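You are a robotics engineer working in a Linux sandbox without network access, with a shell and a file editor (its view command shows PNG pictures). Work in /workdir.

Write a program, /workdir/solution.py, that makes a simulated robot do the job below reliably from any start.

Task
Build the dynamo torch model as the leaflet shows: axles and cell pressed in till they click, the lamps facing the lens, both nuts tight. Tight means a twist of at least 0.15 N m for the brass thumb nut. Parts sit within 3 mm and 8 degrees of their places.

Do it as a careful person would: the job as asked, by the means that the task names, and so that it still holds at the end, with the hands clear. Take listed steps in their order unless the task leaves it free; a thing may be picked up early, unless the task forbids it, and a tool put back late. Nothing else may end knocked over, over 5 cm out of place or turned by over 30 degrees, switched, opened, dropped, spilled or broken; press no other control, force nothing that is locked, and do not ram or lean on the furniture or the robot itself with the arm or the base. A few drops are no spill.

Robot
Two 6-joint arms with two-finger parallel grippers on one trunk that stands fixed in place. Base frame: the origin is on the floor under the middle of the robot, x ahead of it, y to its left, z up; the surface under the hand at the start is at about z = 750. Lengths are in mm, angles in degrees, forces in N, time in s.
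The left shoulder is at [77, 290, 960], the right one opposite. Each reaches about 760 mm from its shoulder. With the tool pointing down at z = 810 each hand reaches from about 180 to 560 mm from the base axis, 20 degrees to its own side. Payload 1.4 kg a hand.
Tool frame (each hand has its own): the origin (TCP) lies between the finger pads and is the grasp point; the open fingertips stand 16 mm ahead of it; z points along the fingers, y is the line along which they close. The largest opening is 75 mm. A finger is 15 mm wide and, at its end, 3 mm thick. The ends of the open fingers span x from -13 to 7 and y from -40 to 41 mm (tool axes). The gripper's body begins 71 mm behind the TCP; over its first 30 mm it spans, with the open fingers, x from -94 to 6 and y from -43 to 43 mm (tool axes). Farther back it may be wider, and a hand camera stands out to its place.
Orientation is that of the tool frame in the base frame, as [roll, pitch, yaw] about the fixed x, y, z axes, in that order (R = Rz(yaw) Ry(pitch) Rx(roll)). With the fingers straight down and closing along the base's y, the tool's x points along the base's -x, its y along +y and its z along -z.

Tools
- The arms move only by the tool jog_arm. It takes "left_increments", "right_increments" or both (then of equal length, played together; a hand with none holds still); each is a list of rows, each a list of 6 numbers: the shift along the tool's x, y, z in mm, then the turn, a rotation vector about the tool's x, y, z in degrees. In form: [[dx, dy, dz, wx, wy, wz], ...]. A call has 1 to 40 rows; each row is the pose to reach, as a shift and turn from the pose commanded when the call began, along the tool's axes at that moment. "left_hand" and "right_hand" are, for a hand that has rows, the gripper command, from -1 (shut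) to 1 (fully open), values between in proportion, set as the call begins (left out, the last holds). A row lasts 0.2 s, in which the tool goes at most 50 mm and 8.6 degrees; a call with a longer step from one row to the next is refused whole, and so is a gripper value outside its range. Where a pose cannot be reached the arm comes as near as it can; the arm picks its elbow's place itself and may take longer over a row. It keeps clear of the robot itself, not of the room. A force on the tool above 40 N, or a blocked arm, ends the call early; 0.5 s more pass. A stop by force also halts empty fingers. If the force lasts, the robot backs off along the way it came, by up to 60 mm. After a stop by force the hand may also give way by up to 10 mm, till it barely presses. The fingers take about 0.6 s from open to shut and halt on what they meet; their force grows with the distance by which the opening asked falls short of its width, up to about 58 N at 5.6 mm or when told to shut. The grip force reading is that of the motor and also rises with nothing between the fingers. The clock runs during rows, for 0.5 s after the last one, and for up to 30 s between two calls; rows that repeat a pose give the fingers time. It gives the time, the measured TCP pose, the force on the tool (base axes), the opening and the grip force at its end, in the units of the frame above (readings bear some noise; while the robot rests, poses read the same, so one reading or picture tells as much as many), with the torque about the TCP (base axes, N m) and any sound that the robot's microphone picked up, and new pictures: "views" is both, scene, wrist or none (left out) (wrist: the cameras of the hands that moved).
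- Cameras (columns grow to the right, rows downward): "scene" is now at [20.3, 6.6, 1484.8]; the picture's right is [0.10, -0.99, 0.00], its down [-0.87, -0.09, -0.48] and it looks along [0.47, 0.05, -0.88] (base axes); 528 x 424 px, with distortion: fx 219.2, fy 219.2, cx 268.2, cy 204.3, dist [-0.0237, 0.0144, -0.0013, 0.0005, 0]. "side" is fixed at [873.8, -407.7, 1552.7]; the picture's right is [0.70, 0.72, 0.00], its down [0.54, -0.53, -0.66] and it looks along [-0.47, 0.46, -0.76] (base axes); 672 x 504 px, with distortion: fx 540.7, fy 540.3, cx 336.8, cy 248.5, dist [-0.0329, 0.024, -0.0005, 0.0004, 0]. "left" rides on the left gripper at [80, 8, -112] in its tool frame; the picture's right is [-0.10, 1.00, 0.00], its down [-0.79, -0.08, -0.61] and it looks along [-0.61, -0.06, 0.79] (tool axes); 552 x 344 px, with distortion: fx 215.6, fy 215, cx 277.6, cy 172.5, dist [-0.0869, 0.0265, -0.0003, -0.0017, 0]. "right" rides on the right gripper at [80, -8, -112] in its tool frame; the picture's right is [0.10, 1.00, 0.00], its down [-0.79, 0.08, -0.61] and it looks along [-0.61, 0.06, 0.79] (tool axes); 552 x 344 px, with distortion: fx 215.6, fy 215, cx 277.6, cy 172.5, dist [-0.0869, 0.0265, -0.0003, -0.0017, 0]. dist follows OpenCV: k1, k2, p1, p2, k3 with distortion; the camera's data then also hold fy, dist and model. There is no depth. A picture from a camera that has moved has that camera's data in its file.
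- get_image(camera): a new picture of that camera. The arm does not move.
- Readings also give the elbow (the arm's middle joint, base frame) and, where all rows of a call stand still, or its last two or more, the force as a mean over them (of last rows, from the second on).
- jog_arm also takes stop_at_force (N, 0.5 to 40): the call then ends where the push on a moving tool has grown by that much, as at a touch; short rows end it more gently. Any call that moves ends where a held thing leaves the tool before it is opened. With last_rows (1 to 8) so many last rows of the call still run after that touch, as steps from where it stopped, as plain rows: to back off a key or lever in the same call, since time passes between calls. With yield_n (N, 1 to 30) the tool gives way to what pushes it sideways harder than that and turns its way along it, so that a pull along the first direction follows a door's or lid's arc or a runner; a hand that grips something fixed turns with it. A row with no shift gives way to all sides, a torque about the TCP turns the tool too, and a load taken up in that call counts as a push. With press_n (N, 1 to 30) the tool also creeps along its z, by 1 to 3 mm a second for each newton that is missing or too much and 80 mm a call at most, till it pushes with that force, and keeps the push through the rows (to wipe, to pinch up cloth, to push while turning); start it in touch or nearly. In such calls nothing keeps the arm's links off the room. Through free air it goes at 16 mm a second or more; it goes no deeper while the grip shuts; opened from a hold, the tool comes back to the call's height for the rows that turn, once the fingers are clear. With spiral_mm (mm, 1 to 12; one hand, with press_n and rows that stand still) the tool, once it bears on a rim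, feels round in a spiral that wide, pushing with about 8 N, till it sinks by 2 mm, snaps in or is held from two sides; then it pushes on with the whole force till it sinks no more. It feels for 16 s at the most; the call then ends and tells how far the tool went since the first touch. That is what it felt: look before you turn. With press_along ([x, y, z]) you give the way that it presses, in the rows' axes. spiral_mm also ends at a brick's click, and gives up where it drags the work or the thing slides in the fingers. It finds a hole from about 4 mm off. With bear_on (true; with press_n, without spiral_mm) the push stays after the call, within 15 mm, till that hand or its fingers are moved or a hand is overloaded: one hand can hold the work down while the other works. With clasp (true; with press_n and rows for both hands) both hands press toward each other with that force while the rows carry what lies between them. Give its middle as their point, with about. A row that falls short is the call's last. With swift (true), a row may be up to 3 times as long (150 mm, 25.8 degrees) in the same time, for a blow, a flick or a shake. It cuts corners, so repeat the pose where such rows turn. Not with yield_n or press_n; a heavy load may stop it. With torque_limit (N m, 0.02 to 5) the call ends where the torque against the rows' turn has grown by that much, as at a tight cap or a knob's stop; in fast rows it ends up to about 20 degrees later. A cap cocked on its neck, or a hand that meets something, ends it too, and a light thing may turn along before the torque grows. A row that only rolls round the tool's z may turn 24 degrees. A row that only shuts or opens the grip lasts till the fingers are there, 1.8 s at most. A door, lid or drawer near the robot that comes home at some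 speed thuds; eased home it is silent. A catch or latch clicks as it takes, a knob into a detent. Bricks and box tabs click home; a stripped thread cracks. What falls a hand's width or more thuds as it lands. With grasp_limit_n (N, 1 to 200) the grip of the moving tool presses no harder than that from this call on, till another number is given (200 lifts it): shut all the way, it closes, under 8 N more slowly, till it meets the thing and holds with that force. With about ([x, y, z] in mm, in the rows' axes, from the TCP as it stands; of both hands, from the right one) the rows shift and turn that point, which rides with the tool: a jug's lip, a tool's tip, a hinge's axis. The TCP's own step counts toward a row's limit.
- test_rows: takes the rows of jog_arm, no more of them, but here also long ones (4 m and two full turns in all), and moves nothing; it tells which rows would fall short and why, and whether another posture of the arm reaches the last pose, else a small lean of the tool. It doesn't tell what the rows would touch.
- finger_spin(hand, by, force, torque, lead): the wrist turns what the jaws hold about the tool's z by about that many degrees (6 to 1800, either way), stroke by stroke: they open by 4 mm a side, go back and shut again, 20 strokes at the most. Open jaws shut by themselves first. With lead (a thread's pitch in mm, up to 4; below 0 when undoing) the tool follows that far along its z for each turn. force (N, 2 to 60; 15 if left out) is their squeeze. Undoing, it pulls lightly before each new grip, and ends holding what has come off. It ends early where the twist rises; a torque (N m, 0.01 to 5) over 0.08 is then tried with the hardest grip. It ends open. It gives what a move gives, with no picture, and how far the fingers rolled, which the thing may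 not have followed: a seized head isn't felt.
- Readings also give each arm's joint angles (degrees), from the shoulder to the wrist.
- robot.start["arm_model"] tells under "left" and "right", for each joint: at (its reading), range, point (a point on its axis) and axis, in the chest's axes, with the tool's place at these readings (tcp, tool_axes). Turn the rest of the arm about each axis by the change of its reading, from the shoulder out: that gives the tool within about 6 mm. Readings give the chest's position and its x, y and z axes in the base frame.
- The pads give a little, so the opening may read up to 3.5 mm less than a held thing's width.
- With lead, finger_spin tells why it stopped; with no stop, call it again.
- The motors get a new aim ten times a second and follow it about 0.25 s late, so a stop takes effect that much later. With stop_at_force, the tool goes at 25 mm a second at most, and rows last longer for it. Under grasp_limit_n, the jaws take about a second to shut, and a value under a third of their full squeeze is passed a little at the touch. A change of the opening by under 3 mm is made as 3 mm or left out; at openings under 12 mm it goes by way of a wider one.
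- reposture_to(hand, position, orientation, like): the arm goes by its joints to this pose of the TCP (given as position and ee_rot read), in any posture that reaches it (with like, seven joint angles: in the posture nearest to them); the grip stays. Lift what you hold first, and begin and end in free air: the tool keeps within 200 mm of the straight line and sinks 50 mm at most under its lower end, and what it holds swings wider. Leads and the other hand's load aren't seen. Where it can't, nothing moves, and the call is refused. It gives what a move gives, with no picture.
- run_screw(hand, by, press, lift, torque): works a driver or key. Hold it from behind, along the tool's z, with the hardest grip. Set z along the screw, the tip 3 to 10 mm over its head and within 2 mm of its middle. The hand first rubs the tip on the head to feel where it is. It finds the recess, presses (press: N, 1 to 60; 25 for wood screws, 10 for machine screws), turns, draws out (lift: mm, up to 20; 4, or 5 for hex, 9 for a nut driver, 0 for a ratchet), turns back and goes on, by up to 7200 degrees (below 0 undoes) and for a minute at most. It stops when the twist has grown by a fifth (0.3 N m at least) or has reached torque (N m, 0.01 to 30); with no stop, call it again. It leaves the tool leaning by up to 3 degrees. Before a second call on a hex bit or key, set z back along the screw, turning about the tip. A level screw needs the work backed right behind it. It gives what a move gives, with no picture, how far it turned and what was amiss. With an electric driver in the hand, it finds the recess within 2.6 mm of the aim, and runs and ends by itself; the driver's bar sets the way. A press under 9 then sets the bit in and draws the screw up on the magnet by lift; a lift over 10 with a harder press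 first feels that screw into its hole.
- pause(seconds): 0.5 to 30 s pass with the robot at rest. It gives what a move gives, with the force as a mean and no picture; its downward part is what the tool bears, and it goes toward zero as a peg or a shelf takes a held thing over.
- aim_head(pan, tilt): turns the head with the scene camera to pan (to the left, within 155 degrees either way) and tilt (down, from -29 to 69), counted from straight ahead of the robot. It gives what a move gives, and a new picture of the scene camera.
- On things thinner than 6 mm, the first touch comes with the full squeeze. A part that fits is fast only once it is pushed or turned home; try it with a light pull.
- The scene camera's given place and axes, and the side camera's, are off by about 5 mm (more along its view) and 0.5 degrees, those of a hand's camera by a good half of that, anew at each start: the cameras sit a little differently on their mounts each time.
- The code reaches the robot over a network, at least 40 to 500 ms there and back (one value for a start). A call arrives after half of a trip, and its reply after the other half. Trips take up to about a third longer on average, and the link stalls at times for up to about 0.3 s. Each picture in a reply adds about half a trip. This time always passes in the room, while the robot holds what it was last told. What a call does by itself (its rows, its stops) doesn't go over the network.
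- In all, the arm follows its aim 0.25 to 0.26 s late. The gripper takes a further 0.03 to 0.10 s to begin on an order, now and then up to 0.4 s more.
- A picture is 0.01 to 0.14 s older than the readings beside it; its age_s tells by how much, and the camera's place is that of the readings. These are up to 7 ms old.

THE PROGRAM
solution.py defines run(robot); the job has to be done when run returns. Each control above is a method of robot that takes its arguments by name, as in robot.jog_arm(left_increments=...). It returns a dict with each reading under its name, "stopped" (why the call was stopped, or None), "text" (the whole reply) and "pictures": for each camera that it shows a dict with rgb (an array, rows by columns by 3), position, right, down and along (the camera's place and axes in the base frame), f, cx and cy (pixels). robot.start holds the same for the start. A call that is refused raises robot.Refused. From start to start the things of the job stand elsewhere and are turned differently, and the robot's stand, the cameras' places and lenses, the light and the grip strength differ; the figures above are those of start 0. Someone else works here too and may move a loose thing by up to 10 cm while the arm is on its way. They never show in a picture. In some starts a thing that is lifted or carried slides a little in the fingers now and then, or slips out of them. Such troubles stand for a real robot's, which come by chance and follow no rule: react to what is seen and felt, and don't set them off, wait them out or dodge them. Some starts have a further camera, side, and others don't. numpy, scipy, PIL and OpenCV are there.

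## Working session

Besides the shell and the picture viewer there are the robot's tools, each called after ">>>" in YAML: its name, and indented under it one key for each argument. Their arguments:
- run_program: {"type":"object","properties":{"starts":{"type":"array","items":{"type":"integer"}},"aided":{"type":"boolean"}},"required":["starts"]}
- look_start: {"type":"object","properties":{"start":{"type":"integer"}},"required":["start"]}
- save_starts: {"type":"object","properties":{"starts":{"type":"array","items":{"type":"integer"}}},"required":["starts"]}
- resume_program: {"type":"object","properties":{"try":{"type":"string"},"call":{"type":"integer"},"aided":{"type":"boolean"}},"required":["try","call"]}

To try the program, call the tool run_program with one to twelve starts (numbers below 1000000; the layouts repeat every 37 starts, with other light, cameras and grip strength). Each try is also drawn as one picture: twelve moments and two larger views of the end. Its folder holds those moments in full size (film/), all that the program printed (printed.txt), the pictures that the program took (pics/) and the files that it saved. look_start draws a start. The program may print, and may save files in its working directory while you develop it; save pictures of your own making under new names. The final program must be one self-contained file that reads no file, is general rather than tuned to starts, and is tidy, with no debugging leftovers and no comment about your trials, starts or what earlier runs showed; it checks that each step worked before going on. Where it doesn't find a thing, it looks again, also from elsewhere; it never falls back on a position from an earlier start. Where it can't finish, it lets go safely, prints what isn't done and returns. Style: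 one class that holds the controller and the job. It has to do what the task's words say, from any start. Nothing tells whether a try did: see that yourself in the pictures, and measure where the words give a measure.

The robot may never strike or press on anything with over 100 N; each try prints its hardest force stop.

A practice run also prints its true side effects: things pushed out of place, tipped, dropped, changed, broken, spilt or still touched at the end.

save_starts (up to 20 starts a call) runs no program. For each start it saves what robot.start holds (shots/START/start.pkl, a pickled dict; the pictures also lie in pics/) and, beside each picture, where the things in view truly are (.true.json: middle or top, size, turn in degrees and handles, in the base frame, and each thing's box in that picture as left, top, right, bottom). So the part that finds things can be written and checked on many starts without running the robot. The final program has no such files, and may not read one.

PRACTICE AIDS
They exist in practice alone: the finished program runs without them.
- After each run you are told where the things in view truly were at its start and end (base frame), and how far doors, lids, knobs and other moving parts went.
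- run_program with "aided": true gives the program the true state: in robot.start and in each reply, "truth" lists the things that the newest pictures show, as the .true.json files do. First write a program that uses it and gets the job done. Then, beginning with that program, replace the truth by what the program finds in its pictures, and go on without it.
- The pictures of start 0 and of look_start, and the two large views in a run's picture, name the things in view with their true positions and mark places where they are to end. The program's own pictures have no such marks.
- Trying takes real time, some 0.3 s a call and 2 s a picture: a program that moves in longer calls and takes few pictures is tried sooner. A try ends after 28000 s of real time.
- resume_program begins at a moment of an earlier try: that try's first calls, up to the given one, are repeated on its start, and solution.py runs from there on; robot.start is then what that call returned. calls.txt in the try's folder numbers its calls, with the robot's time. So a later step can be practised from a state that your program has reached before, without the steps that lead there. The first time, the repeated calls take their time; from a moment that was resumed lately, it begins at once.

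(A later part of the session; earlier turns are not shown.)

```bash
cd /workdir; cat src/j_job.py; cat src/k_main.py src/z_note.py
```

```text
    # ------------------------------------------------------------ planning moves

    def rate(self, kind, pose, lift, care=1.0):
        """For each hand and each grip on a part in a pose: its merit, and the variant of the pose that it takes."""
        variants, daring = variants_of(kind, pose), min(self.setbacks, 4)
        merits = np.array([rate_grips(arm, self.maps, kind, variants, lift, care, 0.6 * daring) for arm in self.arms.values()])
        for size in ((2, len(variants), 1), (2, 1, merits.shape[2])):
            merits += self.dice.normal(size=size) * daring / 8
        return Record(pose=pose, merits=merits.max(1), variants=variants, choices=merits.argmax(1))

    def held(self, part):
        """The rating of a part that is in a hand: only that grip will do."""
        start = self.rate(part.kind, part.pose, 50)
        start.merits[:] = -np.inf
        start.merits[HANDS.index(part.hand), part.way.index] = 2
        return start

    def resting_place(self, kind):
        """A random pose in which a part could be set down on a free patch of the board, if there is room for it."""
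        axes = turn(Z * self.dice.uniform(0, 360)) @ self.dice.choice(kind.rests)
        offsets = (kind.points - kind.middle) @ axes.T
        spots = make_grid((7, 0), (150, 360), 10).reshape(-1, 3) - offsets[:, 2].min() * Z
        spots = carry(self.board, spots[(np.abs(spots[:, :2] - (7, 0)) + 0.6 * kind.radius < (160, 368)).all(1)])
        handy = np.min([np.abs(length((spots - arm.chain.points[0])[:, :2]) - 330) for arm in self.arms.values()], 0) < 130
        free = (height_at(self.maps, spots[:, None] + offsets, 8 if kind.radius > 40 else 16) < BOARD_TOP + 1).all(1)
        return frame(self.dice.choice(spots[handy & free]) - axes @ kind.middle, axes) if (handy & free).any() else None

    def stations(self, part, start, seat, direct):
        """The resting places on the least risky way from a start to the seat; none where the direct move is best."""
        kind, poses, rests, best = part.kind, part.stations, [], []
        for batch in range(12):
            if risk(direct) < 2.7 or np.isinf(start.merits).all():
                break
            poses = poses + [self.resting_place(kind) for _ in range(20)]
            rests, poses = rests + [self.rate(kind, pose, 40) for pose in poses if pose is not None], []
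            total, best = safest_way(kind, start, rests, seat, direct)
            if total < 4.5 + 1.5 * batch:
                break
        return best

    def plan(self, step):
        """The next move that brings a part to a step's seat, or to where it can be taken in a better way."""
        kind, options = step.kind, []
        parts = [part for part in self.parts if part.kind is kind and part.step is None]
        for part in [part for part in parts if part.hand] or parts:
            self.map_room(part)
            start = self.held(part) if part.hand else self.rate(kind, part.pose, 50)
            seat = self.rate(kind, self.case @ step.seat, step.travel + 15, 2.2)
            if np.isinf(start.merits).all() and self.setbacks > 1 and kind.round and kind.radius < 20:
                start = self.rate(kind, frame(carry(part.pose, kind.middle) - kind.middle), 50)
                part.level = part.certain = False
            doubt = 3 * (not part.level) + 3 * (part.failures > 1) + 9 * (not part.certain)
            options.append((link(kind, start, seat).merit - doubt, part, start, seat))
        for direct, part, start, seat in sorted(options, key=lambda option: -option[0]):
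            self.map_room(part)
            rests = self.stations(part, start, seat, direct)
            way = link(kind, start, (rests + [seat])[0])
            way.part, way.seats, part.stations = part, not rests, [rest.pose for rest in rests[1:]]
            self.note("plan", way=way, direct=direct, rests=rests)
            if way.merit > -np.inf:
                return way
        for part in parts:
            part.checked = bool(part.hand)
        raise Setback(f"no way to move the {kind.name}")

    # ------------------------------------------------------------ taking and leaving parts

    def sight(self, part, view):
        """How far a part has to be moved to fit one picture."""
        kind, around = part.kind, self.around(part)
        offsets = make_grid((0, 0), (12, 12), 1.5).reshape(-1, 3)
        scores = scan([view], kind.shape, part.pose, offsets, around, 1.5) - 0.008 * length(offsets)
        pose = shifted(part.pose, offsets[scores.argmax()])
        fit = refine([view], kind, pose, around, (3, 3, 0.01, 0.01, 0.01, 0.3 if kind.radius < 50 else 2), (3, 2, 2, 2))
        self.note("sight", part=part, fit=fit, view=view, around=around)
        if fit.merit < 0.4:
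            raise Setback(f"the {kind.name} is no longer where it was")
        return fit.pose @ inverse(part.pose)

    def pick(self, way):
        """Takes a part and lifts it; by the robot's stand, which overhangs the table, the hand moves at a slant."""
        hand, part, grips = way.hand, way.part, grips_of(way.part.kind)
        part.width, part.checked, grip = grips.widths[way.index], False, grips.poses[way.index]
        self.map_room()
        self.make_way(hand)
        self.set_jaws(hand, part.width + JAW_ROOM)
        tips, points = carry(way.start @ grip, hand_points(part.width)[0]), carry(part.pose, part.kind.points)
        height = points[:, 2].max() - tips[:, 2].min() + 18
        up = Z + 0.7 * X * (height_at(self.maps, np.vstack([tips, points]), 6).max() > STAND.high[2] - 8)
        self.travel(hand, shifted(way.start @ grip, height * up))
        part.pose = self.sight(part, self.look(hand)) @ way.start
        tool = part.pose @ grip
        self.glide(hand, shifted(tool, (height - 12) * up))
        self.settle(hand, shifted(tool, (height - 12) * up), 1.2, 5)
        self.glide(hand, tool, stop_at_force=25)
        self.settle(hand, tool)
        slip = gap(inverse(self.tool(hand)) @ part.pose, inverse(grip)) * (1, 0, 1, 0, 1, 0)
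        self.set_jaws(hand, 0)
        self.note("closed", way=way)
        if not -4 < self.opening(hand) - part.width < 2:
            self.set_jaws(hand, part.width + JAW_ROOM)
            self.rise(hand, 25, up)
            raise Setback(f"the {part.kind.name} was not caught")
        self.arms[hand].part, part.hand, part.way, part.grip = part, hand, way, nudge(inverse(grip), slip)
        part.checked, part.failures = True, 0
        self.map_room()
        self.rise(hand, 25, up)

    def check_grip(self, hand, view):
        """Measures how the part sits in the fingers, in which it may have slid."""
        part, tool = self.arms[hand].part, self.tool(hand)
        pinch, axes = tool @ frame((0, 0, 10)), np.kron(np.eye(2), tool[:3, :3])
        shape, view.solids = rebased(part.kind.shape, inverse(pinch) @ tool @ part.grip), []

        def fit_within(play, spans, drop=0):
            spread = axes @ np.diag(np.square(play)) @ axes.T
            spread[5, 5] += 2 * (part.kind is LAMP_BOARD or part.kind is LENS)
            return fit_shape([view], shape, shifted(pinch, -drop * Z), spread, self.solids(), spans, pinch)

        fit = fit_within((1.5, 0.5, 0.3, 0.3, 0.5 if part.level else 4, 0.5), (5, 3, 2, 2))
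        slid = max((fit_within((3, 0.5, 3, 0.3, 5, 0.5), (8, 5, 3, 2, 2), drop) for drop in (0, 6)), key=lambda f: f.share)
        self.note("grip", fit=fit, slid=slid, view=view, shape=shape, pinch=pinch)
        if slid.share > fit.share + 0.2:
            fit = slid
        part.grip = inverse(tool) @ fit.pose @ inverse(pinch) @ tool @ part.grip
        view.solids = placed(part.kind.shape, tool @ part.grip)

    def release(self, hand, pose):
        """Lets go of the held part, which rests in a pose, and draws the hand up."""
        arm, part = self.arms[hand], self.arms[hand].part
        self.ease(hand)
        part.pose, part.hand, part.failures, arm.part = pose, None, 0, None
        self.set_jaws(hand, part.width + JAW_ROOM - 2)
        self.map_room()
        self.rise(hand, 45)

    def set_down(self, way):
        """Stands the held part on the board."""
        hand, part = way.hand, way.part
        self.travel(hand, shifted(way.end @ inverse(part.grip), 20 * Z))
        self.check_grip(hand, self.look(hand))
        if self.sink(hand, way.end, 12)[2] > 10:
            raise Setback(f"the {part.kind.name} could not be set down")
        part.checked = False
        self.release(hand, way.end)

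    # ------------------------------------------------------------ feeling a part into its seat

    def offset(self, hand, seat):
        """How far the held part is from a seat."""
        return gap(self.tool(hand) @ self.arms[hand].part.grip, seat)

    def steer(self, hand, step):
        """Nudges the held part."""
        tool, grip = self.tool(hand), self.arms[hand].part.grip
        self.move_by(hand, gap(nudge(tool @ grip, step) @ inverse(grip), tool), 2)

    def sink(self, hand, goal, depth=3):
        """Lowers the held part to a depth under a pose, or till it lands lightly; returns how far off it is."""
        arm, after = self.arms[hand], self.offset(hand, goal)
        while after[2] > -depth:
            before, free = after, arm.strain[2] > -4
            way = np.clip(before[2] - 7, 2, 6 if free else 2.5)
            self.steer(hand, -way * UP_WAY - 0.7 * free * before * SIDE_WAYS)
            after = self.offset(hand, goal)
            if before[2] - after[2] > 0.6 * way and after[2] > 1:
                arm.strain = np.zeros(6)
            elif before[2] - after[2] < 0.5 and arm.strain[2] < (-4 if after[2] < 2 else -9):
                self.note("landed", offset=after, force=self.reply[hand + "_wrist_force"], strain=arm.strain)
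                break
        return after

    def slide(self, hand, seat):
        """Pushes the held part down its guide, giving way sideways, till it stops; returns how far off its seat it is."""
        arm, after = self.arms[hand], self.offset(hand, seat)
        while after[2] > -7:
            before = after
            way = np.clip(before[2] / 2, 2.5, 6 if arm.strain[2] > -3 else 2.5)
            self.steer(hand, -way * UP_WAY - 0.4 * np.r_[arm.strain[:2], 0, before[3:]])
            after = self.offset(hand, seat)
            if before[2] - after[2] < 0.5 and arm.strain[2] < (-5.5 if after[2] < 2 else -7):
                break
        self.note("slid", offset=after, force=self.reply[hand + "_wrist_force"], strain=arm.strain)
        return after

    def wiggle(self, hand, twist):
        """Lifts the held part off a ledge and lets it down again slowly, swinging it from side to side."""
        self.ease(hand, 6)
        tool, grip = self.tool(hand), self.arms[hand].part.grip
        swings = [swing * np.r_[way, 0, 0, 0, twist] for way in arc(4.5, 0, 400, 9) for swing in (1, 1, -1, -1)]
        steps = np.array(swings + [np.zeros(6)]) - np.outer(np.linspace(0, 8, 37), UP_WAY)
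        poses = [nudge(tool @ grip, step) @ inverse(grip) for step in steps]
        self.send(hand, forward(self.arms[hand].chain, self.motors_for(hand, poses))[0])

    def correct_grip(self, hand, height):
        """The held part has landed higher than it should: the camera took it for nearer than it is."""
        arm, tool = self.arms[hand], self.tool(hand)
        sight = unit((tool @ arm.part.grip)[:3, 3] - (tool @ arm.mount)[:3, 3])
        shift = -height * (sight * sight[2] + 0.1 * Z) / (sight[2] ** 2 + 0.1)
        arm.part.grip = inverse(tool) @ shifted(tool @ arm.part.grip, shift)

    def feel_round(self, hand):
        """Rubs the held part round in a spiral; tells whether it has sunk into a hole."""
        self.send(hand, [self.read(hand)] * 5, press_n=9, spiral_mm=5, press_along=(-self.tool(hand)[2, :3]).tolist())
        return "sank" in (self.reply["stopped"] or "")

    def misses(self, hand, step):
        """A cloud of the errors that the held part's place may have; they are greatest along the camera's sight."""
        arm, tool = self.arms[hand], self.tool(hand)
        sight = unit((tool @ arm.part.grip)[:3, 3] - (tool @ arm.mount)[:3, 3]) * (1, 1, 0)
        guesses = GUESSES * (1, 1, 0, 0, 0, step.span > 0) * (0.85 + arm.part.failures / 4)
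        guesses[:, :3] += np.outer(guesses[:, :3] @ sight, sight)
        return guesses

    def engage(self, hand, seat, lean, step):
        """Feels for the way in: where the held part lands on the rim, it is lifted and tried at the likeliest place."""
        rim, scale = shifted(seat, lean + step.travel * Z), np.array([1, 1, 0, 0, 0, np.radians(step.span)])
        guesses = self.misses(hand, step)
        chance, catches = np.ones(len(guesses)), np.exp(-length(guesses[:, None] - guesses) ** 4)
        for count in range(9):
            aim = guesses[np.argmax(catches @ chance)] / np.maximum(scale, 1e-6)
            height = self.sink(hand, nudge(rim, aim))[2]
            self.note("peck", offset=self.offset(hand, rim), aim=aim)
            if height < -2.5 or step.kind is AXLE and count % 2 and self.feel_round(hand):
                self.note("engaged", offset=self.offset(hand, rim), count=count)
                height = self.slide(hand, seat)[2] - step.travel
                if height < -min(7, 0.55 * step.travel) or step.click:
                    return True
            if height > 9:
                break
            self.correct_grip(hand, height / (count + 1))
            chance *= 1 - 0.8 * np.exp(-length(guesses - self.offset(hand, rim) * scale) ** 4)
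            self.ease(hand, 11)
        return False

    def click_in(self, hand, seat):
        """Pushes the held part down, ever harder, till it clicks, and leaves it upright."""
        seat = shifted(seat, 0.7 * self.offset(hand, seat)[:3] * (1, 1, 0))
        for _ in range(16):
            if self.clicked or self.reply[hand + "_wrist_force"][2] > 33:
                break
            self.steer(hand, -3 * UP_WAY - 0.3 * self.offset(hand, seat) * SIDE_WAYS)
        self.note("landed", offset=self.offset(hand, seat), force=self.reply[hand + "_wrist_force"], strain=self.arms[hand].strain)
        self.ease(hand, -2)
        for _ in range(2):
            self.steer(hand, -0.7 * self.offset(hand, seat) * SIDE_WAYS)
        return self.clicked

    def push_home(self, hand, seat, step):
        """Brings an engaged part to the end of its travel, past ledges and stop pins; tells whether it got there."""
        if step.click:
            return self.click_in(hand, seat)
        for _ in range(5):
            if self.offset(hand, seat)[2] > 3:
                self.wiggle(hand, 5 * (step.kind is LEVER))
                self.slide(hand, seat)
        return -6.5 < self.offset(hand, seat)[2] <= 3

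    def check_lean(self, hand, axle):
        """Measures how an axle leans, as it can rock in its socket; returns the shift of its top."""
        views = []
        for _ in range(2):
            view = self.look_at(hand, carry(axle.pose, 54 * Z), 185, views, around=self.around(axle))
            if view is not None:
                before = self.case
                self.check_case(view)
                for earlier in views:
                    move_view(earlier, self.case @ inverse(before))
                views.append(view)
        upright, around = self.case @ axle.step.seat, self.around(axle)
        offsets = make_grid((0, 0), (10, 10), 1).reshape(-1, 3)
        scores = scan(views, AXLE_END, upright, offsets, around, 1.3) - 0.012 * length(offsets)
        guess = nudge(upright, np.r_[0, 0, 0, np.degrees(np.cross(Z, offsets[scores.argmax()]) / 50)])
        fit = fit_shape(views, AXLE.shape, guess, (0.3, 0.3, 0.01, 2, 2, 0.01), around, (2, 2, 2))
        self.note("lean", fit=fit, views=views, around=around, axle=axle)
        axle.pose = fit.pose
        return (carry(axle.pose, 54 * Z) - carry(upright, 54 * Z)) * (1, 1, 0)

    def insert(self, way, step):
        """Brings the held part over its seat, feels it in and lets go of it."""
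        hand, part, place = way.hand, way.part, inverse(self.case) @ way.end
        axles = [other.part for other in self.steps if other.kind is AXLE and other.done
                 and length(gap(other.seat, step.seat)[:2]) < 1]
        lean = sum(self.check_lean(hand, axle) for axle in axles) + 0 * Z
        self.travel(hand, shifted(self.case @ place @ inverse(part.grip), (step.travel + 12) * Z))
        view = self.look(hand)
        self.check_grip(hand, view)
        self.check_case(view)
        seat, self.clicked = self.case @ place, False
        part.failures += 0.4
        if not (self.engage(hand, seat, lean, step) and self.push_home(hand, seat, step)):
            self.ease(hand)
            self.rise(hand, step.travel + 15 - self.offset(hand, seat)[2])
            raise Setback(f"the {part.kind.name} did not go in")
        self.note("pressed", miss=self.offset(hand, seat))
        for axle in axles:
            axle.pose = self.case @ axle.step.seat
        part.step, step.part = step, part
        self.release(hand, seat)

    def check_seated(self, step):
        """Looks whether a part that was let go sits in its place; one that is seen elsewhere is loose again."""
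        part, kind, views = step.part, step.kind, []
        hand, spread = part.way.hand, (0.5, 0.5, 6, 1, 1, 2) if kind is not AXLE else (0.5, 0.5, 4, 3, 3, 2)
        for count in (0, 3):
            for view in self.close_ups(hand, kind, part.pose, self.around(part), count) or [self.look(hand)]:
                before = self.case
                self.check_case(view)
                for earlier in views:
                    move_view(earlier, self.case @ inverse(before))
                views.append(view)
            fit = refine(views, kind, part.pose, self.around(part), spread)
            self.note("verify", part=part, fit=fit, view=views[-1], around=self.around(part))
            if fit.merit > 0.55 and abs(gap(fit.pose, part.pose)[2]) < 2.5:
                return
        seat, part.step, step.part = part.pose, None, None
        if fit.merit > 0.55 and gap(fit.pose, seat)[2] > 3:
            part.pose = fit.pose
            raise Setback(f"the {kind.name} is not down in its seat")
        self.lose(part)
        self.locate(views)
        if part.pose is not None and length((carry(part.pose, kind.middle) - carry(seat, kind.middle))[:2]) > 5:
            raise Setback(f"the {kind.name} has left its seat")
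        part.pose, part.step, part.checked, step.part = seat, step, True, part
        self.map_room()

    # ------------------------------------------------------------ tightening the nuts

    def plan_strokes(self, axis):
        """The hand and its poses, from the start of a stroke to its end, for turning a nut as far as can be at a time."""
        plans = []
        for hand, arm in self.arms.items():
            for pitch in (0, 8, -8, 16, -16, 24, -24, 32):
                grip = frame(11 * Z, turn(Y * pitch) @ DOWN) @ frame((0, 0, 3 - FINGERTIP))
                poses = axis @ frames(np.zeros(3), spin(Z, np.arange(0, -720, -5.0))) @ grip
                free = np.minimum(*(joint_room(arm.chain, arm.errors, shifted(poses[:72], z * Z)) for z in (0, 30))) > 4
                free &= clearance(self.maps, arm.chain, poses[:72], hand_points(40), TIGHT) > 0
                first, count = longest_run(free)
                plans.append((min(count, 26) + count / 20 - abs(pitch) / 2 - 99 * (count < 8), hand, poses[first:first + count]))
        merit, hand, poses = max(plans, key=lambda plan: plan[0])
        if merit < -50:
            raise Setback("the nut is out of reach")
        return hand, poses

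    def swing(self, hand, poses, **options):
        arm = self.arms[hand]
        self.follow(hand, motor_angles(arm.chain, arm.errors, poses), **options)

    def twist(self, hand, axis):
        """The torque with which the hand turns clockwise about an upright axis."""
        lever = (self.tool(hand)[:3, 3] - axis[:3, 3]) / 1000
        return self.reply[hand + "_ft_torque"][2] + np.cross(lever, self.reply[hand + "_wrist_force"])[2]

    def wind_up(self, hand, axis):
        """Turns a nut that has come down on the cover on in small steps; returns the greatest twist that it held."""
        twists = [0.0, 0.0]
        while len(twists) < 22 and min(twists[-2:]) < AIMED_TWIST:
            tool = self.tool(hand)
            self.move_by(hand, gap(nudge(tool, -2 * ROUND_WAY, axis[:3, 3]), tool), 3)
            twists.append(self.twist(hand, axis))
        self.note("twists", twists=twists)
        self.ease(hand)
        return np.minimum(twists[1:], twists[:-1]).max()

    def tighten(self, step):
        """Screws a nut down, stroke by stroke, till it holds the twist."""
        part, place = step.part, shifted(step.seat, -THREAD * Z)
        self.map_room(part)
        hand, poses = self.plan_strokes(self.case @ place)
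        poses = inverse(self.case) @ poses
        self.map_room()
        self.make_way(hand)
        self.set_jaws(hand, 38)
        self.travel(hand, shifted(self.case @ poses[0], 30 * Z))
        self.check_case(self.look(hand))
        axis, poses, turned, down, twist = self.case @ place, self.case @ poses, 0, False, 0.0
        self.glide(hand, poses[0], stop_at_force=25)
        while twist < TIGHT_TWIST and turned < 4500:
            self.settle(hand, poses[0], 1.2, 1.5, 4)
            self.set_jaws(hand, 0)
            if not 20 < self.opening(hand) < 27:
                self.set_jaws(hand, 38)
                raise Setback("the nut was not caught")
            if down:
                twist, down, turned = self.wind_up(hand, axis), False, turned + 300
            else:
                self.swing(hand, shifted(poses, -2 * Z), torque_limit=0.25)
                down, turned = bool(self.reply["stopped"]), turned + 5 * len(poses)
            self.set_jaws(hand, 38)
            if twist < TIGHT_TWIST:
                self.swing(hand, poses[length(turn_of(inverse(self.tool(hand)) @ poses)).argmin()::-1])
        part.pose = axis
        self.rise(hand, 45)
        view = self.look(hand)
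        self.check_case(view)
        fit = refine([view], NUT, part.pose, self.around(part), (0.2, 0.2, 4, 0.1, 0.1, 1))
        self.note("verify", part=part, fit=fit, view=view, around=self.around(part))
        if twist < TIGHT_TWIST or fit.merit > 0.55 and gap(fit.pose, part.pose)[2] > 2.5:
            raise Setback("the nut is not tight")

    # ------------------------------------------------------------ the job

    def prepare(self):
        self.take_stock(self.get_bearings())

    def fit_part(self, step):
        """Does one step of the leaflet, from whatever state an earlier try has left."""
        if self.case_lost:
            self.find_case_again()
        for _ in range(4):
            if step.part is None:
                if not any(arm.part for arm in self.arms.values()):
                    self.update_stock(step.kind)
                way = self.plan(step)
                if way.part.hand is None:
                    self.pick(way)
                if way.seats:
                    self.insert(way, step)
                else:
                    self.set_down(way)
        if step.part is None:
            raise Setback(f"the {step.kind.name} did not get to its seat")
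        self.check_seated(step)
        if step.kind is NUT:
            self.tighten(step)
        step.done = True

    def draw_back(self):
        """Takes the hands clear of whatever they touch."""
        for hand, arm in self.arms.items():
            if self.tool(hand)[2, 3] < 900:
                self.ease(hand)
                if arm.part is None:
                    self.set_jaws(hand, max(self.opening(hand) + 4, 16))
                self.rise(hand, 30)
        if self.case is not None:
            self.map_room()

    def persist(self, action, *arguments):
        """Tries an action again and again, in ever more varied ways; tells whether it worked."""
        for self.setbacks in range(14):
            try:
                if self.setbacks:
                    self.draw_back()
                action(*arguments)
                return True
            except (Setback, self.robot.Refused) as trouble:
                print(f"Setback: {trouble}")
                self.note("setback", trouble=trouble)
        return False

    def clear_hands(self):
        """Sets down what is still held and parks both arms."""
        for hand, arm in self.arms.items():
            if arm.part is not None:
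                self.set_down(self.way_out(arm.part))
        for hand in HANDS if self.case is not None else ():
            self.travel(hand, self.park_pose(hand))

    def way_out(self, part):
        """The best move that sets a held part down anywhere."""
        poses, start = [self.resting_place(part.kind) for _ in range(40)], self.held(part)
        ways = [link(part.kind, start, self.rate(part.kind, pose, 40)) for pose in poses if pose is not None]
        way = max(ways, key=lambda way: way.merit, default=None)
        if way is None or way.merit == -np.inf:
            raise Setback(f"no room to set the {part.kind.name} down")
        way.part = part
        return way

    def build(self):
        if self.persist(self.prepare):
            for step in self.steps:
                if not self.persist(self.fit_part, step):
                    break
        self.persist(self.clear_hands)
        undone = [step.kind.name for step in self.steps if not step.done]
        print("Not done: " + ", ".join(undone) if undone else "The torch is built.")

    def note(self, what, **facts):
        pass
```

```bash
cd /workdir; cat src/i_stock.py src/b_arm.py
```

```text
    # ------------------------------------------------------------ finding the parts

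    def ground(self):
        """The height of what loose parts can lie on."""
        return height_map(placed(BOARD[:1], self.board) + placed(CASE[:2], self.case))

    def around(self, part, reach=90):
        return near(self.solids(part), carry(part.pose, part.kind.middle), part.kind.radius + reach)

    def missing(self, kind=None):
        return [part for part in self.parts if part.pose is None and (kind is None or part.kind is kind)]

    def nearer_hand(self, point):
        """The hand that reaches a point more easily; the other one gets out of its way."""
        hand = min(HANDS, key=lambda h: length(self.arms[h].chain.points[0] - point))
        self.make_way(hand)
        return hand

    def make_way(self, hand):
        """Parks the other arm."""
        for other in HANDS:
            if other != hand and length(gap(self.park_pose(other), self.tool(other))[:3]) > 30:
                self.travel(other, self.park_pose(other))

    def take_stock(self, views):
        """Finds the missing parts: first those that wait in holders, then the loose ones."""
        for kind, holder in HOLDERS:
            pose = self.board @ holder
            middle = carry(pose, kind.middle)
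            if self.missing(kind) and not any(part.pose is not None and length(gap(part.pose, pose)[:2]) < 10
                                              for part in self.parts):
                fit = refine(nearest_views(views, middle, 4), kind, pose, near(self.solids(), middle, kind.radius + 90),
                             (2, 2, 0.3, 1, 1, 1))
                self.note("holder", kind=kind, fit=fit, pose=pose)
                if fit.merit > DOUBTFUL:
                    self.missing(kind)[0].pose = fit.pose
        self.map_room()
        self.locate(views)
        self.map_room()

    def locate(self, views):
        """Looks for the missing parts in the pictures, and takes a closer look at what is in doubt."""
        ground, furniture = self.ground(), self.furniture()
        grid = carry(self.board, make_grid((15, 8), (219, 450), 3))
        grid[..., 2] = height_at(ground, grid)
        strange, colour = evidence(views, self.solids() + furniture + placed([TABLE], self.board), grid)
        strange *= height_at(height_map(furniture[:-1]), grid) <= TABLE_TOP
        for kind in SEARCH_ORDER:
            for part in self.missing(kind):
                taken = height_map([solid for other in self.parts if other.pose is not None and other.hand is None
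                                    for solid in placed(other.kind.shape, other.pose)])
                fits = []
                for place in likely_places(kind, strange * (height_at(taken, grid, 9) <= TABLE_TOP), colour, grid, 6):
                    fits.append(recognise(views, kind, place, self.solids(), ground))
                    if fits[-1].merit > SURE:
                        break
                fits.sort(key=lambda fit: -fit.merit)
                self.note("found", kind=kind, fits=fits)
                for fit in fits[:3]:
                    if 0.2 < fit.merit <= SURE:
                        fit = self.inspect(kind, fit.pose)
                    if fit.merit > DOUBTFUL:
                        self.adopt(part, fit, fit.level and fit.lead > 1)
                        break

    def adopt(self, part, fit, checked):
        part.pose, part.level, part.certain, part.checked = fit.pose, fit.level, fit.lead > 0.7, checked

    def close_ups(self, hand, kind, pose, around, count, earlier=()):
        """More pictures of a part from close by and from different sides."""
        views, faces = list(earlier), pose[:3, :3] @ kind.marks[0].normal if kind.marks else None
        for _ in range(count):
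            for distance in (195, 230, 270, 320):
                view = self.look_at(hand, carry(pose, kind.middle), distance, views, faces, around)
                if view is not None:
                    views.append(view)
                    break
        return views

    def inspect(self, kind, pose, part=None):
        """The fit of a part in close pictures."""
        middle, ground = carry(pose, kind.middle), self.ground()
        around = near(self.solids(part), middle, kind.radius + 90)
        views = self.close_ups(self.nearer_hand(middle), kind, pose, around, 3)
        fit = measure(views, kind, pose, around, ground)
        if fit.merit < SURE:
            place = np.r_[middle[:2], height_at(ground, middle)]
            fit = max(fit, recognise(views, kind, place, around, ground), key=lambda f: f.merit)
        if fit.merit > DOUBTFUL and fit.lead < 1:
            views = self.close_ups(self.nearer_hand(middle), kind, fit.pose, around, 3, views)
            fit = measure(views, kind, fit.pose, around, ground)
        self.note("inspected", kind=kind, fit=fit, views=views, around=around)
        return fit

    def lose(self, part):
        part.pose, part.last = None, carry(part.pose, part.kind.middle)
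        self.map_room()

    def update_stock(self, kind):
        """Makes sure where all parts of a kind are: looks closely, then round the last known place, then everywhere."""
        for wide in (False, True, None):
            for part in self.parts:
                if part.kind is kind and part.pose is not None and not part.checked:
                    fit = self.inspect(kind, part.pose, part)
                    self.adopt(part, fit, True)
                    if fit.merit < DOUBTFUL:
                        self.lose(part)
            self.map_room()
            lost, views = [part.last for part in self.missing(kind) if part.last is not None], []
            if not self.missing(kind):
                return
            for hand in HANDS if wide else ():
                self.make_way(hand)
                views += self.survey(hand, self.spots(hand))
            for place in lost if wide is False else ():
                spots = np.vstack([self.spots(hand) for hand in HANDS])
                views += self.survey(self.nearer_hand(place), spots[length((spots - place)[:, :2]) < 125])
            if views:
                self.take_stock(views)
        raise Setback(f"the {kind.name} was not found")

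    def move_case(self, pose):
        for part in self.parts:
            if part.step is not None:
                part.pose = pose @ inverse(self.case) @ part.pose
        self.case = pose

    def check_case(self, view, spans=(6, 4, 3, 2, 2)):
        """Corrects the case's pose by one picture."""
        level = flat(*self.case[:2, 3], BOARD_TOP, heading(self.case[:, 0]))
        shape = CASE + [solid for part in self.parts if part.step is not None
                        for solid in rebased(part.kind.shape, inverse(self.case) @ part.pose)]
        fit = fit_shape([view], shape, level, (spans[0], spans[0], 1, 0.2, 0.2, 2), placed(BOARD, self.board), spans)
        self.note("case", fit=fit, view=view, shape=shape, change=gap(fit.pose, self.case))
        self.case_lost = fit.share < 0.35
        if self.case_lost:
            raise Setback("the case is no longer where it was")
        self.move_case(fit.pose)

    def find_case_again(self):
        """Finds the case with the head camera, and then more exactly with a hand's."""
        self.map_room()
        for hand in HANDS:
            self.travel(hand, self.park_pose(hand))
        pose = self.overview()[0]
        self.move_case(pose @ flat(0, 0, 0, 180) @ frame((0, -24.8, 0)) if pose[:3, 0] @ self.case[:3, 0] < 0 else pose)
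        self.map_room()
        middle = carry(self.case, FLOOR * Z)
        view = self.look_at(self.nearer_hand(middle), middle, 290)
        if view is None:
            raise Setback("the case is out of sight")
        self.check_case(view, (12, 8, 6, 4, 3, 2, 2))
        self.map_room()



# ---------------------------------------------------------------- arm kinematics

DOWN = np.diag([-1.0, 1.0, -1.0])
MOVING_JOINTS = [0, 1, 3, 4, 5, 6]
SQUARE_POSTURE = np.array([0.0, 0.0, 90.0, 90.0, 90.0, 0.0])


def spin(axis, angles):
    """Rotation matrices about one unit axis for an array of angles."""
    angles = np.radians(np.asarray(angles, float))[..., None, None]
    cross = np.cross(np.eye(3), axis)
    return np.eye(3) + np.sin(angles) * cross + (1 - np.cos(angles)) * (cross @ cross)


def frames(places, axes):
    poses = np.zeros(np.broadcast_shapes(places.shape[:-1], axes.shape[:-2]) + (4, 4))
    poses[..., :3, :3], poses[..., :3, 3], poses[..., 3, 3] = axes, places, 1
    return poses


def forward(chain, angles):
    """The tool's pose at these joint angles, with each joint's point and axis."""
    moved, points, axes = np.eye(4), [], []
    for k, (point, axis) in enumerate(zip(chain.points, chain.axes)):
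        about = spin(axis, angles[..., k] - chain.angles[k])
        moved = moved @ frames(point - about @ point, about)
        points.append(moved[..., :3, :3] @ point + moved[..., :3, 3])
        axes.append(moved[..., :3, :3] @ axis)
    return moved @ chain.tool, np.stack(points, -2), np.stack(axes, -2)


def make_chain(start, hand):
    """An arm's joints in the base frame, brought to the square posture, with the lengths that its inverse needs."""
    model, chest = start["arm_model"][hand], np.array(start["chest position"], float)
    at, limits, points, axes = (np.array(model[key], float)[MOVING_JOINTS] for key in ("at", "range", "point", "axis"))
    given = Record(angles=at, points=points + chest, axes=unit(axes),
                   tool=frame(chest + model["tcp"], Rotation.from_matrix(np.array(model["tool_axes"]).T).as_matrix()))
    tool, points, axes = forward(given, SQUARE_POSTURE)
    points[:, 1], points[2, 0] = points[0, 1], points[1, 0]
    wrist = np.array([points[3, 0], points[0, 1], points[4, 2]])
    points[5] = wrist
    limits[2, 0] = heading((points[3] - points[2])[::2]) + 10
    return Record(angles=SQUARE_POSTURE, points=points, axes=np.round(axes), limits=limits,
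                  tool=frame((tool[0, 3], points[0, 1], tool[2, 3]), DOWN),
                  wrist=(wrist - tool[:3, 3]) * (-1, 0, -1))


def backward(chain, poses):
    """The joint angles for tool poses; a pose out of reach gives angles beyond the limits."""
    base, shoulder, elbow, bend = chain.points[:4]
    wrist = poses[..., :3, :3] @ chain.wrist + poses[..., :3, 3] - base
    swing = np.degrees(np.arctan2(wrist[..., 1], wrist[..., 0]))
    m = spin(Z, -swing) @ poses[..., :3, :3] @ DOWN
    pitch = np.arctan2(m[..., 0, 2], m[..., 2, 2])
    drop = bend[2] - chain.points[5, 2]
    out = length(wrist[..., :2]) + base[0] - shoulder[0] + drop * np.sin(pitch)
    up = wrist[..., 2] + base[2] - shoulder[2] + drop * np.cos(pitch)
    upper, fore = length(elbow - shoulder), length(bend - elbow)
    cosine = (out ** 2 + up ** 2 - upper ** 2 - fore ** 2) / (2 * upper * fore)
    fold = np.arccos(np.clip(cosine, -1, 1))
    lift = np.arctan2(out, up) - np.arctan2(fore * np.sin(fold), upper + fore * np.cos(fold))
    kink = np.arctan2(bend[2] - elbow[2], bend[0] - elbow[0])
    return np.stack([swing * chain.axes[0, 2], np.degrees(lift), np.degrees(fold + kink),
                     np.degrees(pitch - lift - fold - kink) + 180,
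                     90 - np.degrees(np.arcsin(np.clip(m[..., 1, 2], -1, 1))) * chain.axes[4, 0],
                     np.degrees(np.arctan2(m[..., 1, 0], m[..., 1, 1])) * chain.axes[5, 2]], -1)


# An arm's errors: its joints' zeros, their give under the arm's weight, the camera's mount, the arm's foot, the
# shift that makes up for the zeros in the trimmed posture (it fades as the arm stretches) and the first joint's play.
ZEROS, GIVE, MOUNT, FOOT = (slice(k, k + 6) for k in range(0, 24, 6))
TRIM, FADE, PLAY = slice(24, 27), 27, 28
USUAL_ERRORS = np.array([0, 0, .4, 0, 0, 0, 0, .05, -.02, .26, .26, 0] + [0] * 12 + [0, 0, -0.9, 27, 0.08])
ERROR_SPREAD = np.array([1, 1, 1, 3, 3, 3, .01, .04, .08, .25, .3, .01, 3, 3, 3, .3, .3, .3,
                         10, 10, 5, .4, .5, .6, 1.7, 1.7, 1.7, 3, .04])
TRIMMED_POSTURE = np.array([0.0, 32.0, 124.0, 24.0, 90.0, 0.0])
LINK_MASSES = np.array([0.8, 1.0, 0.4, 0.8])
LINKS_CARRIED = np.arange(6)[:, None] <= np.array([1, 2, 3, 5])


def sag(chain, errors, angles):
    """By how much the links' angles differ from the motors'."""
    tool, points, axes = forward(chain, angles)
    middles = np.stack([points[..., 1:3, :].mean(-2), points[..., 2:4, :].mean(-2), points[..., 4, :],
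                        tool[..., :3, :] @ (-30, 0, -80, 1)], -2)
    moment = ((middles[..., None, :, :] - points[..., None, :]) * (LINKS_CARRIED * LINK_MASSES)[..., None]).sum(-2)
    return errors[ZEROS] + errors[GIVE] * (np.cross(moment, -0.00981 * Z) * axes).sum(-1)


def trim(chain, errors, angles=None):
    """The shift of the tool that comes on top of the joints' errors."""
    tools = forward(chain, TRIMMED_POSTURE + np.outer((0, 1), sag(chain, errors, TRIMMED_POSTURE)))[0]
    shift = tools[0, :3, 3] - tools[1, :3, 3] + errors[TRIM]
    if angles is None:
        return shift
    shoulder, elbow, wrist = np.moveaxis(forward(chain, angles)[1][..., 1:4, :], -2, 0)
    fold = length(np.cross(unit(elbow - shoulder), unit(wrist - elbow)))
    return shift * np.minimum(1, errors[FADE] * fold / (np.abs(unit(wrist - shoulder) @ shift) + 1e-6))[..., None]


def shifted(poses, shift):
    return frames(poses[..., :3, 3] + shift, poses[..., :3, :3])


def foot_of(errors):
    return nudge(np.eye(4), errors[FOOT], np.array([350.0, 0.0, 780.0]))


def true_tool(chain, errors, angles, slack=0.0):
    """Where the tool truly is at these motor angles; slack is the side (-1 to 1) that the first motor pushed last."""
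    links = angles + sag(chain, errors, angles) - np.multiply.outer(slack * errors[PLAY], np.eye(6)[0])
    return foot_of(errors) @ shifted(forward(chain, links)[0], trim(chain, errors, angles))


def motor_angles(chain, errors, poses):
    """The motor angles that truly bring the tool to the poses."""
    poses, shift = inverse(foot_of(errors)) @ poses, trim(chain, errors)
    for _ in range(6):
        links = backward(chain, shifted(poses, -shift))
        angles = links - sag(chain, errors, links - errors[ZEROS])
        shift, before = trim(chain, errors, angles), shift
        if np.abs(shift - before).max() < 0.05:
            break
    return angles


def joint_room(chain, errors, poses):
    """By how many degrees the poses stay within the joints' limits, both as they are and as they are read."""
    poses = inverse(foot_of(errors)) @ poses
    angles = np.stack([backward(chain, poses), backward(chain, shifted(poses, -trim(chain, errors))) - errors[ZEROS]])
    return np.minimum(angles - chain.limits[:, 0], chain.limits[:, 1] - angles).min((0, -1))


def sighting_misses(chain, errors, mount, sightings):
    """How far each sighting of a landmark puts it from its place."""
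    angles, slack, seen, places = (np.array([vars(s)[key] for s in sightings])
                                   for key in ("angles", "slack", "seen", "place"))
    implied = true_tool(chain, errors, angles, slack) @ nudge(mount, errors[MOUNT]) @ seen
    return np.c_[implied[:, :3, 3] - places[:, :3, 3], turn_of(places[:, :3, :3].swapaxes(1, 2) @ implied[:, :3, :3])]


def fit_errors(chain, errors, mount, sightings):
    """The arm's errors that best explain its camera's sightings of landmarks."""
    def residuals(scaled):
        misses = sighting_misses(chain, USUAL_ERRORS + scaled * ERROR_SPREAD, mount, sightings)
        misses = (misses / [0.5, 0.5, 0.4, 0.4, 0.15, 0.12]).ravel()
        return np.r_[misses / (1 + (misses / 3) ** 2) ** 0.25, scaled]

    return USUAL_ERRORS + least_squares(residuals, (errors - USUAL_ERRORS) / ERROR_SPREAD, max_nfev=20).x * ERROR_SPREAD
```

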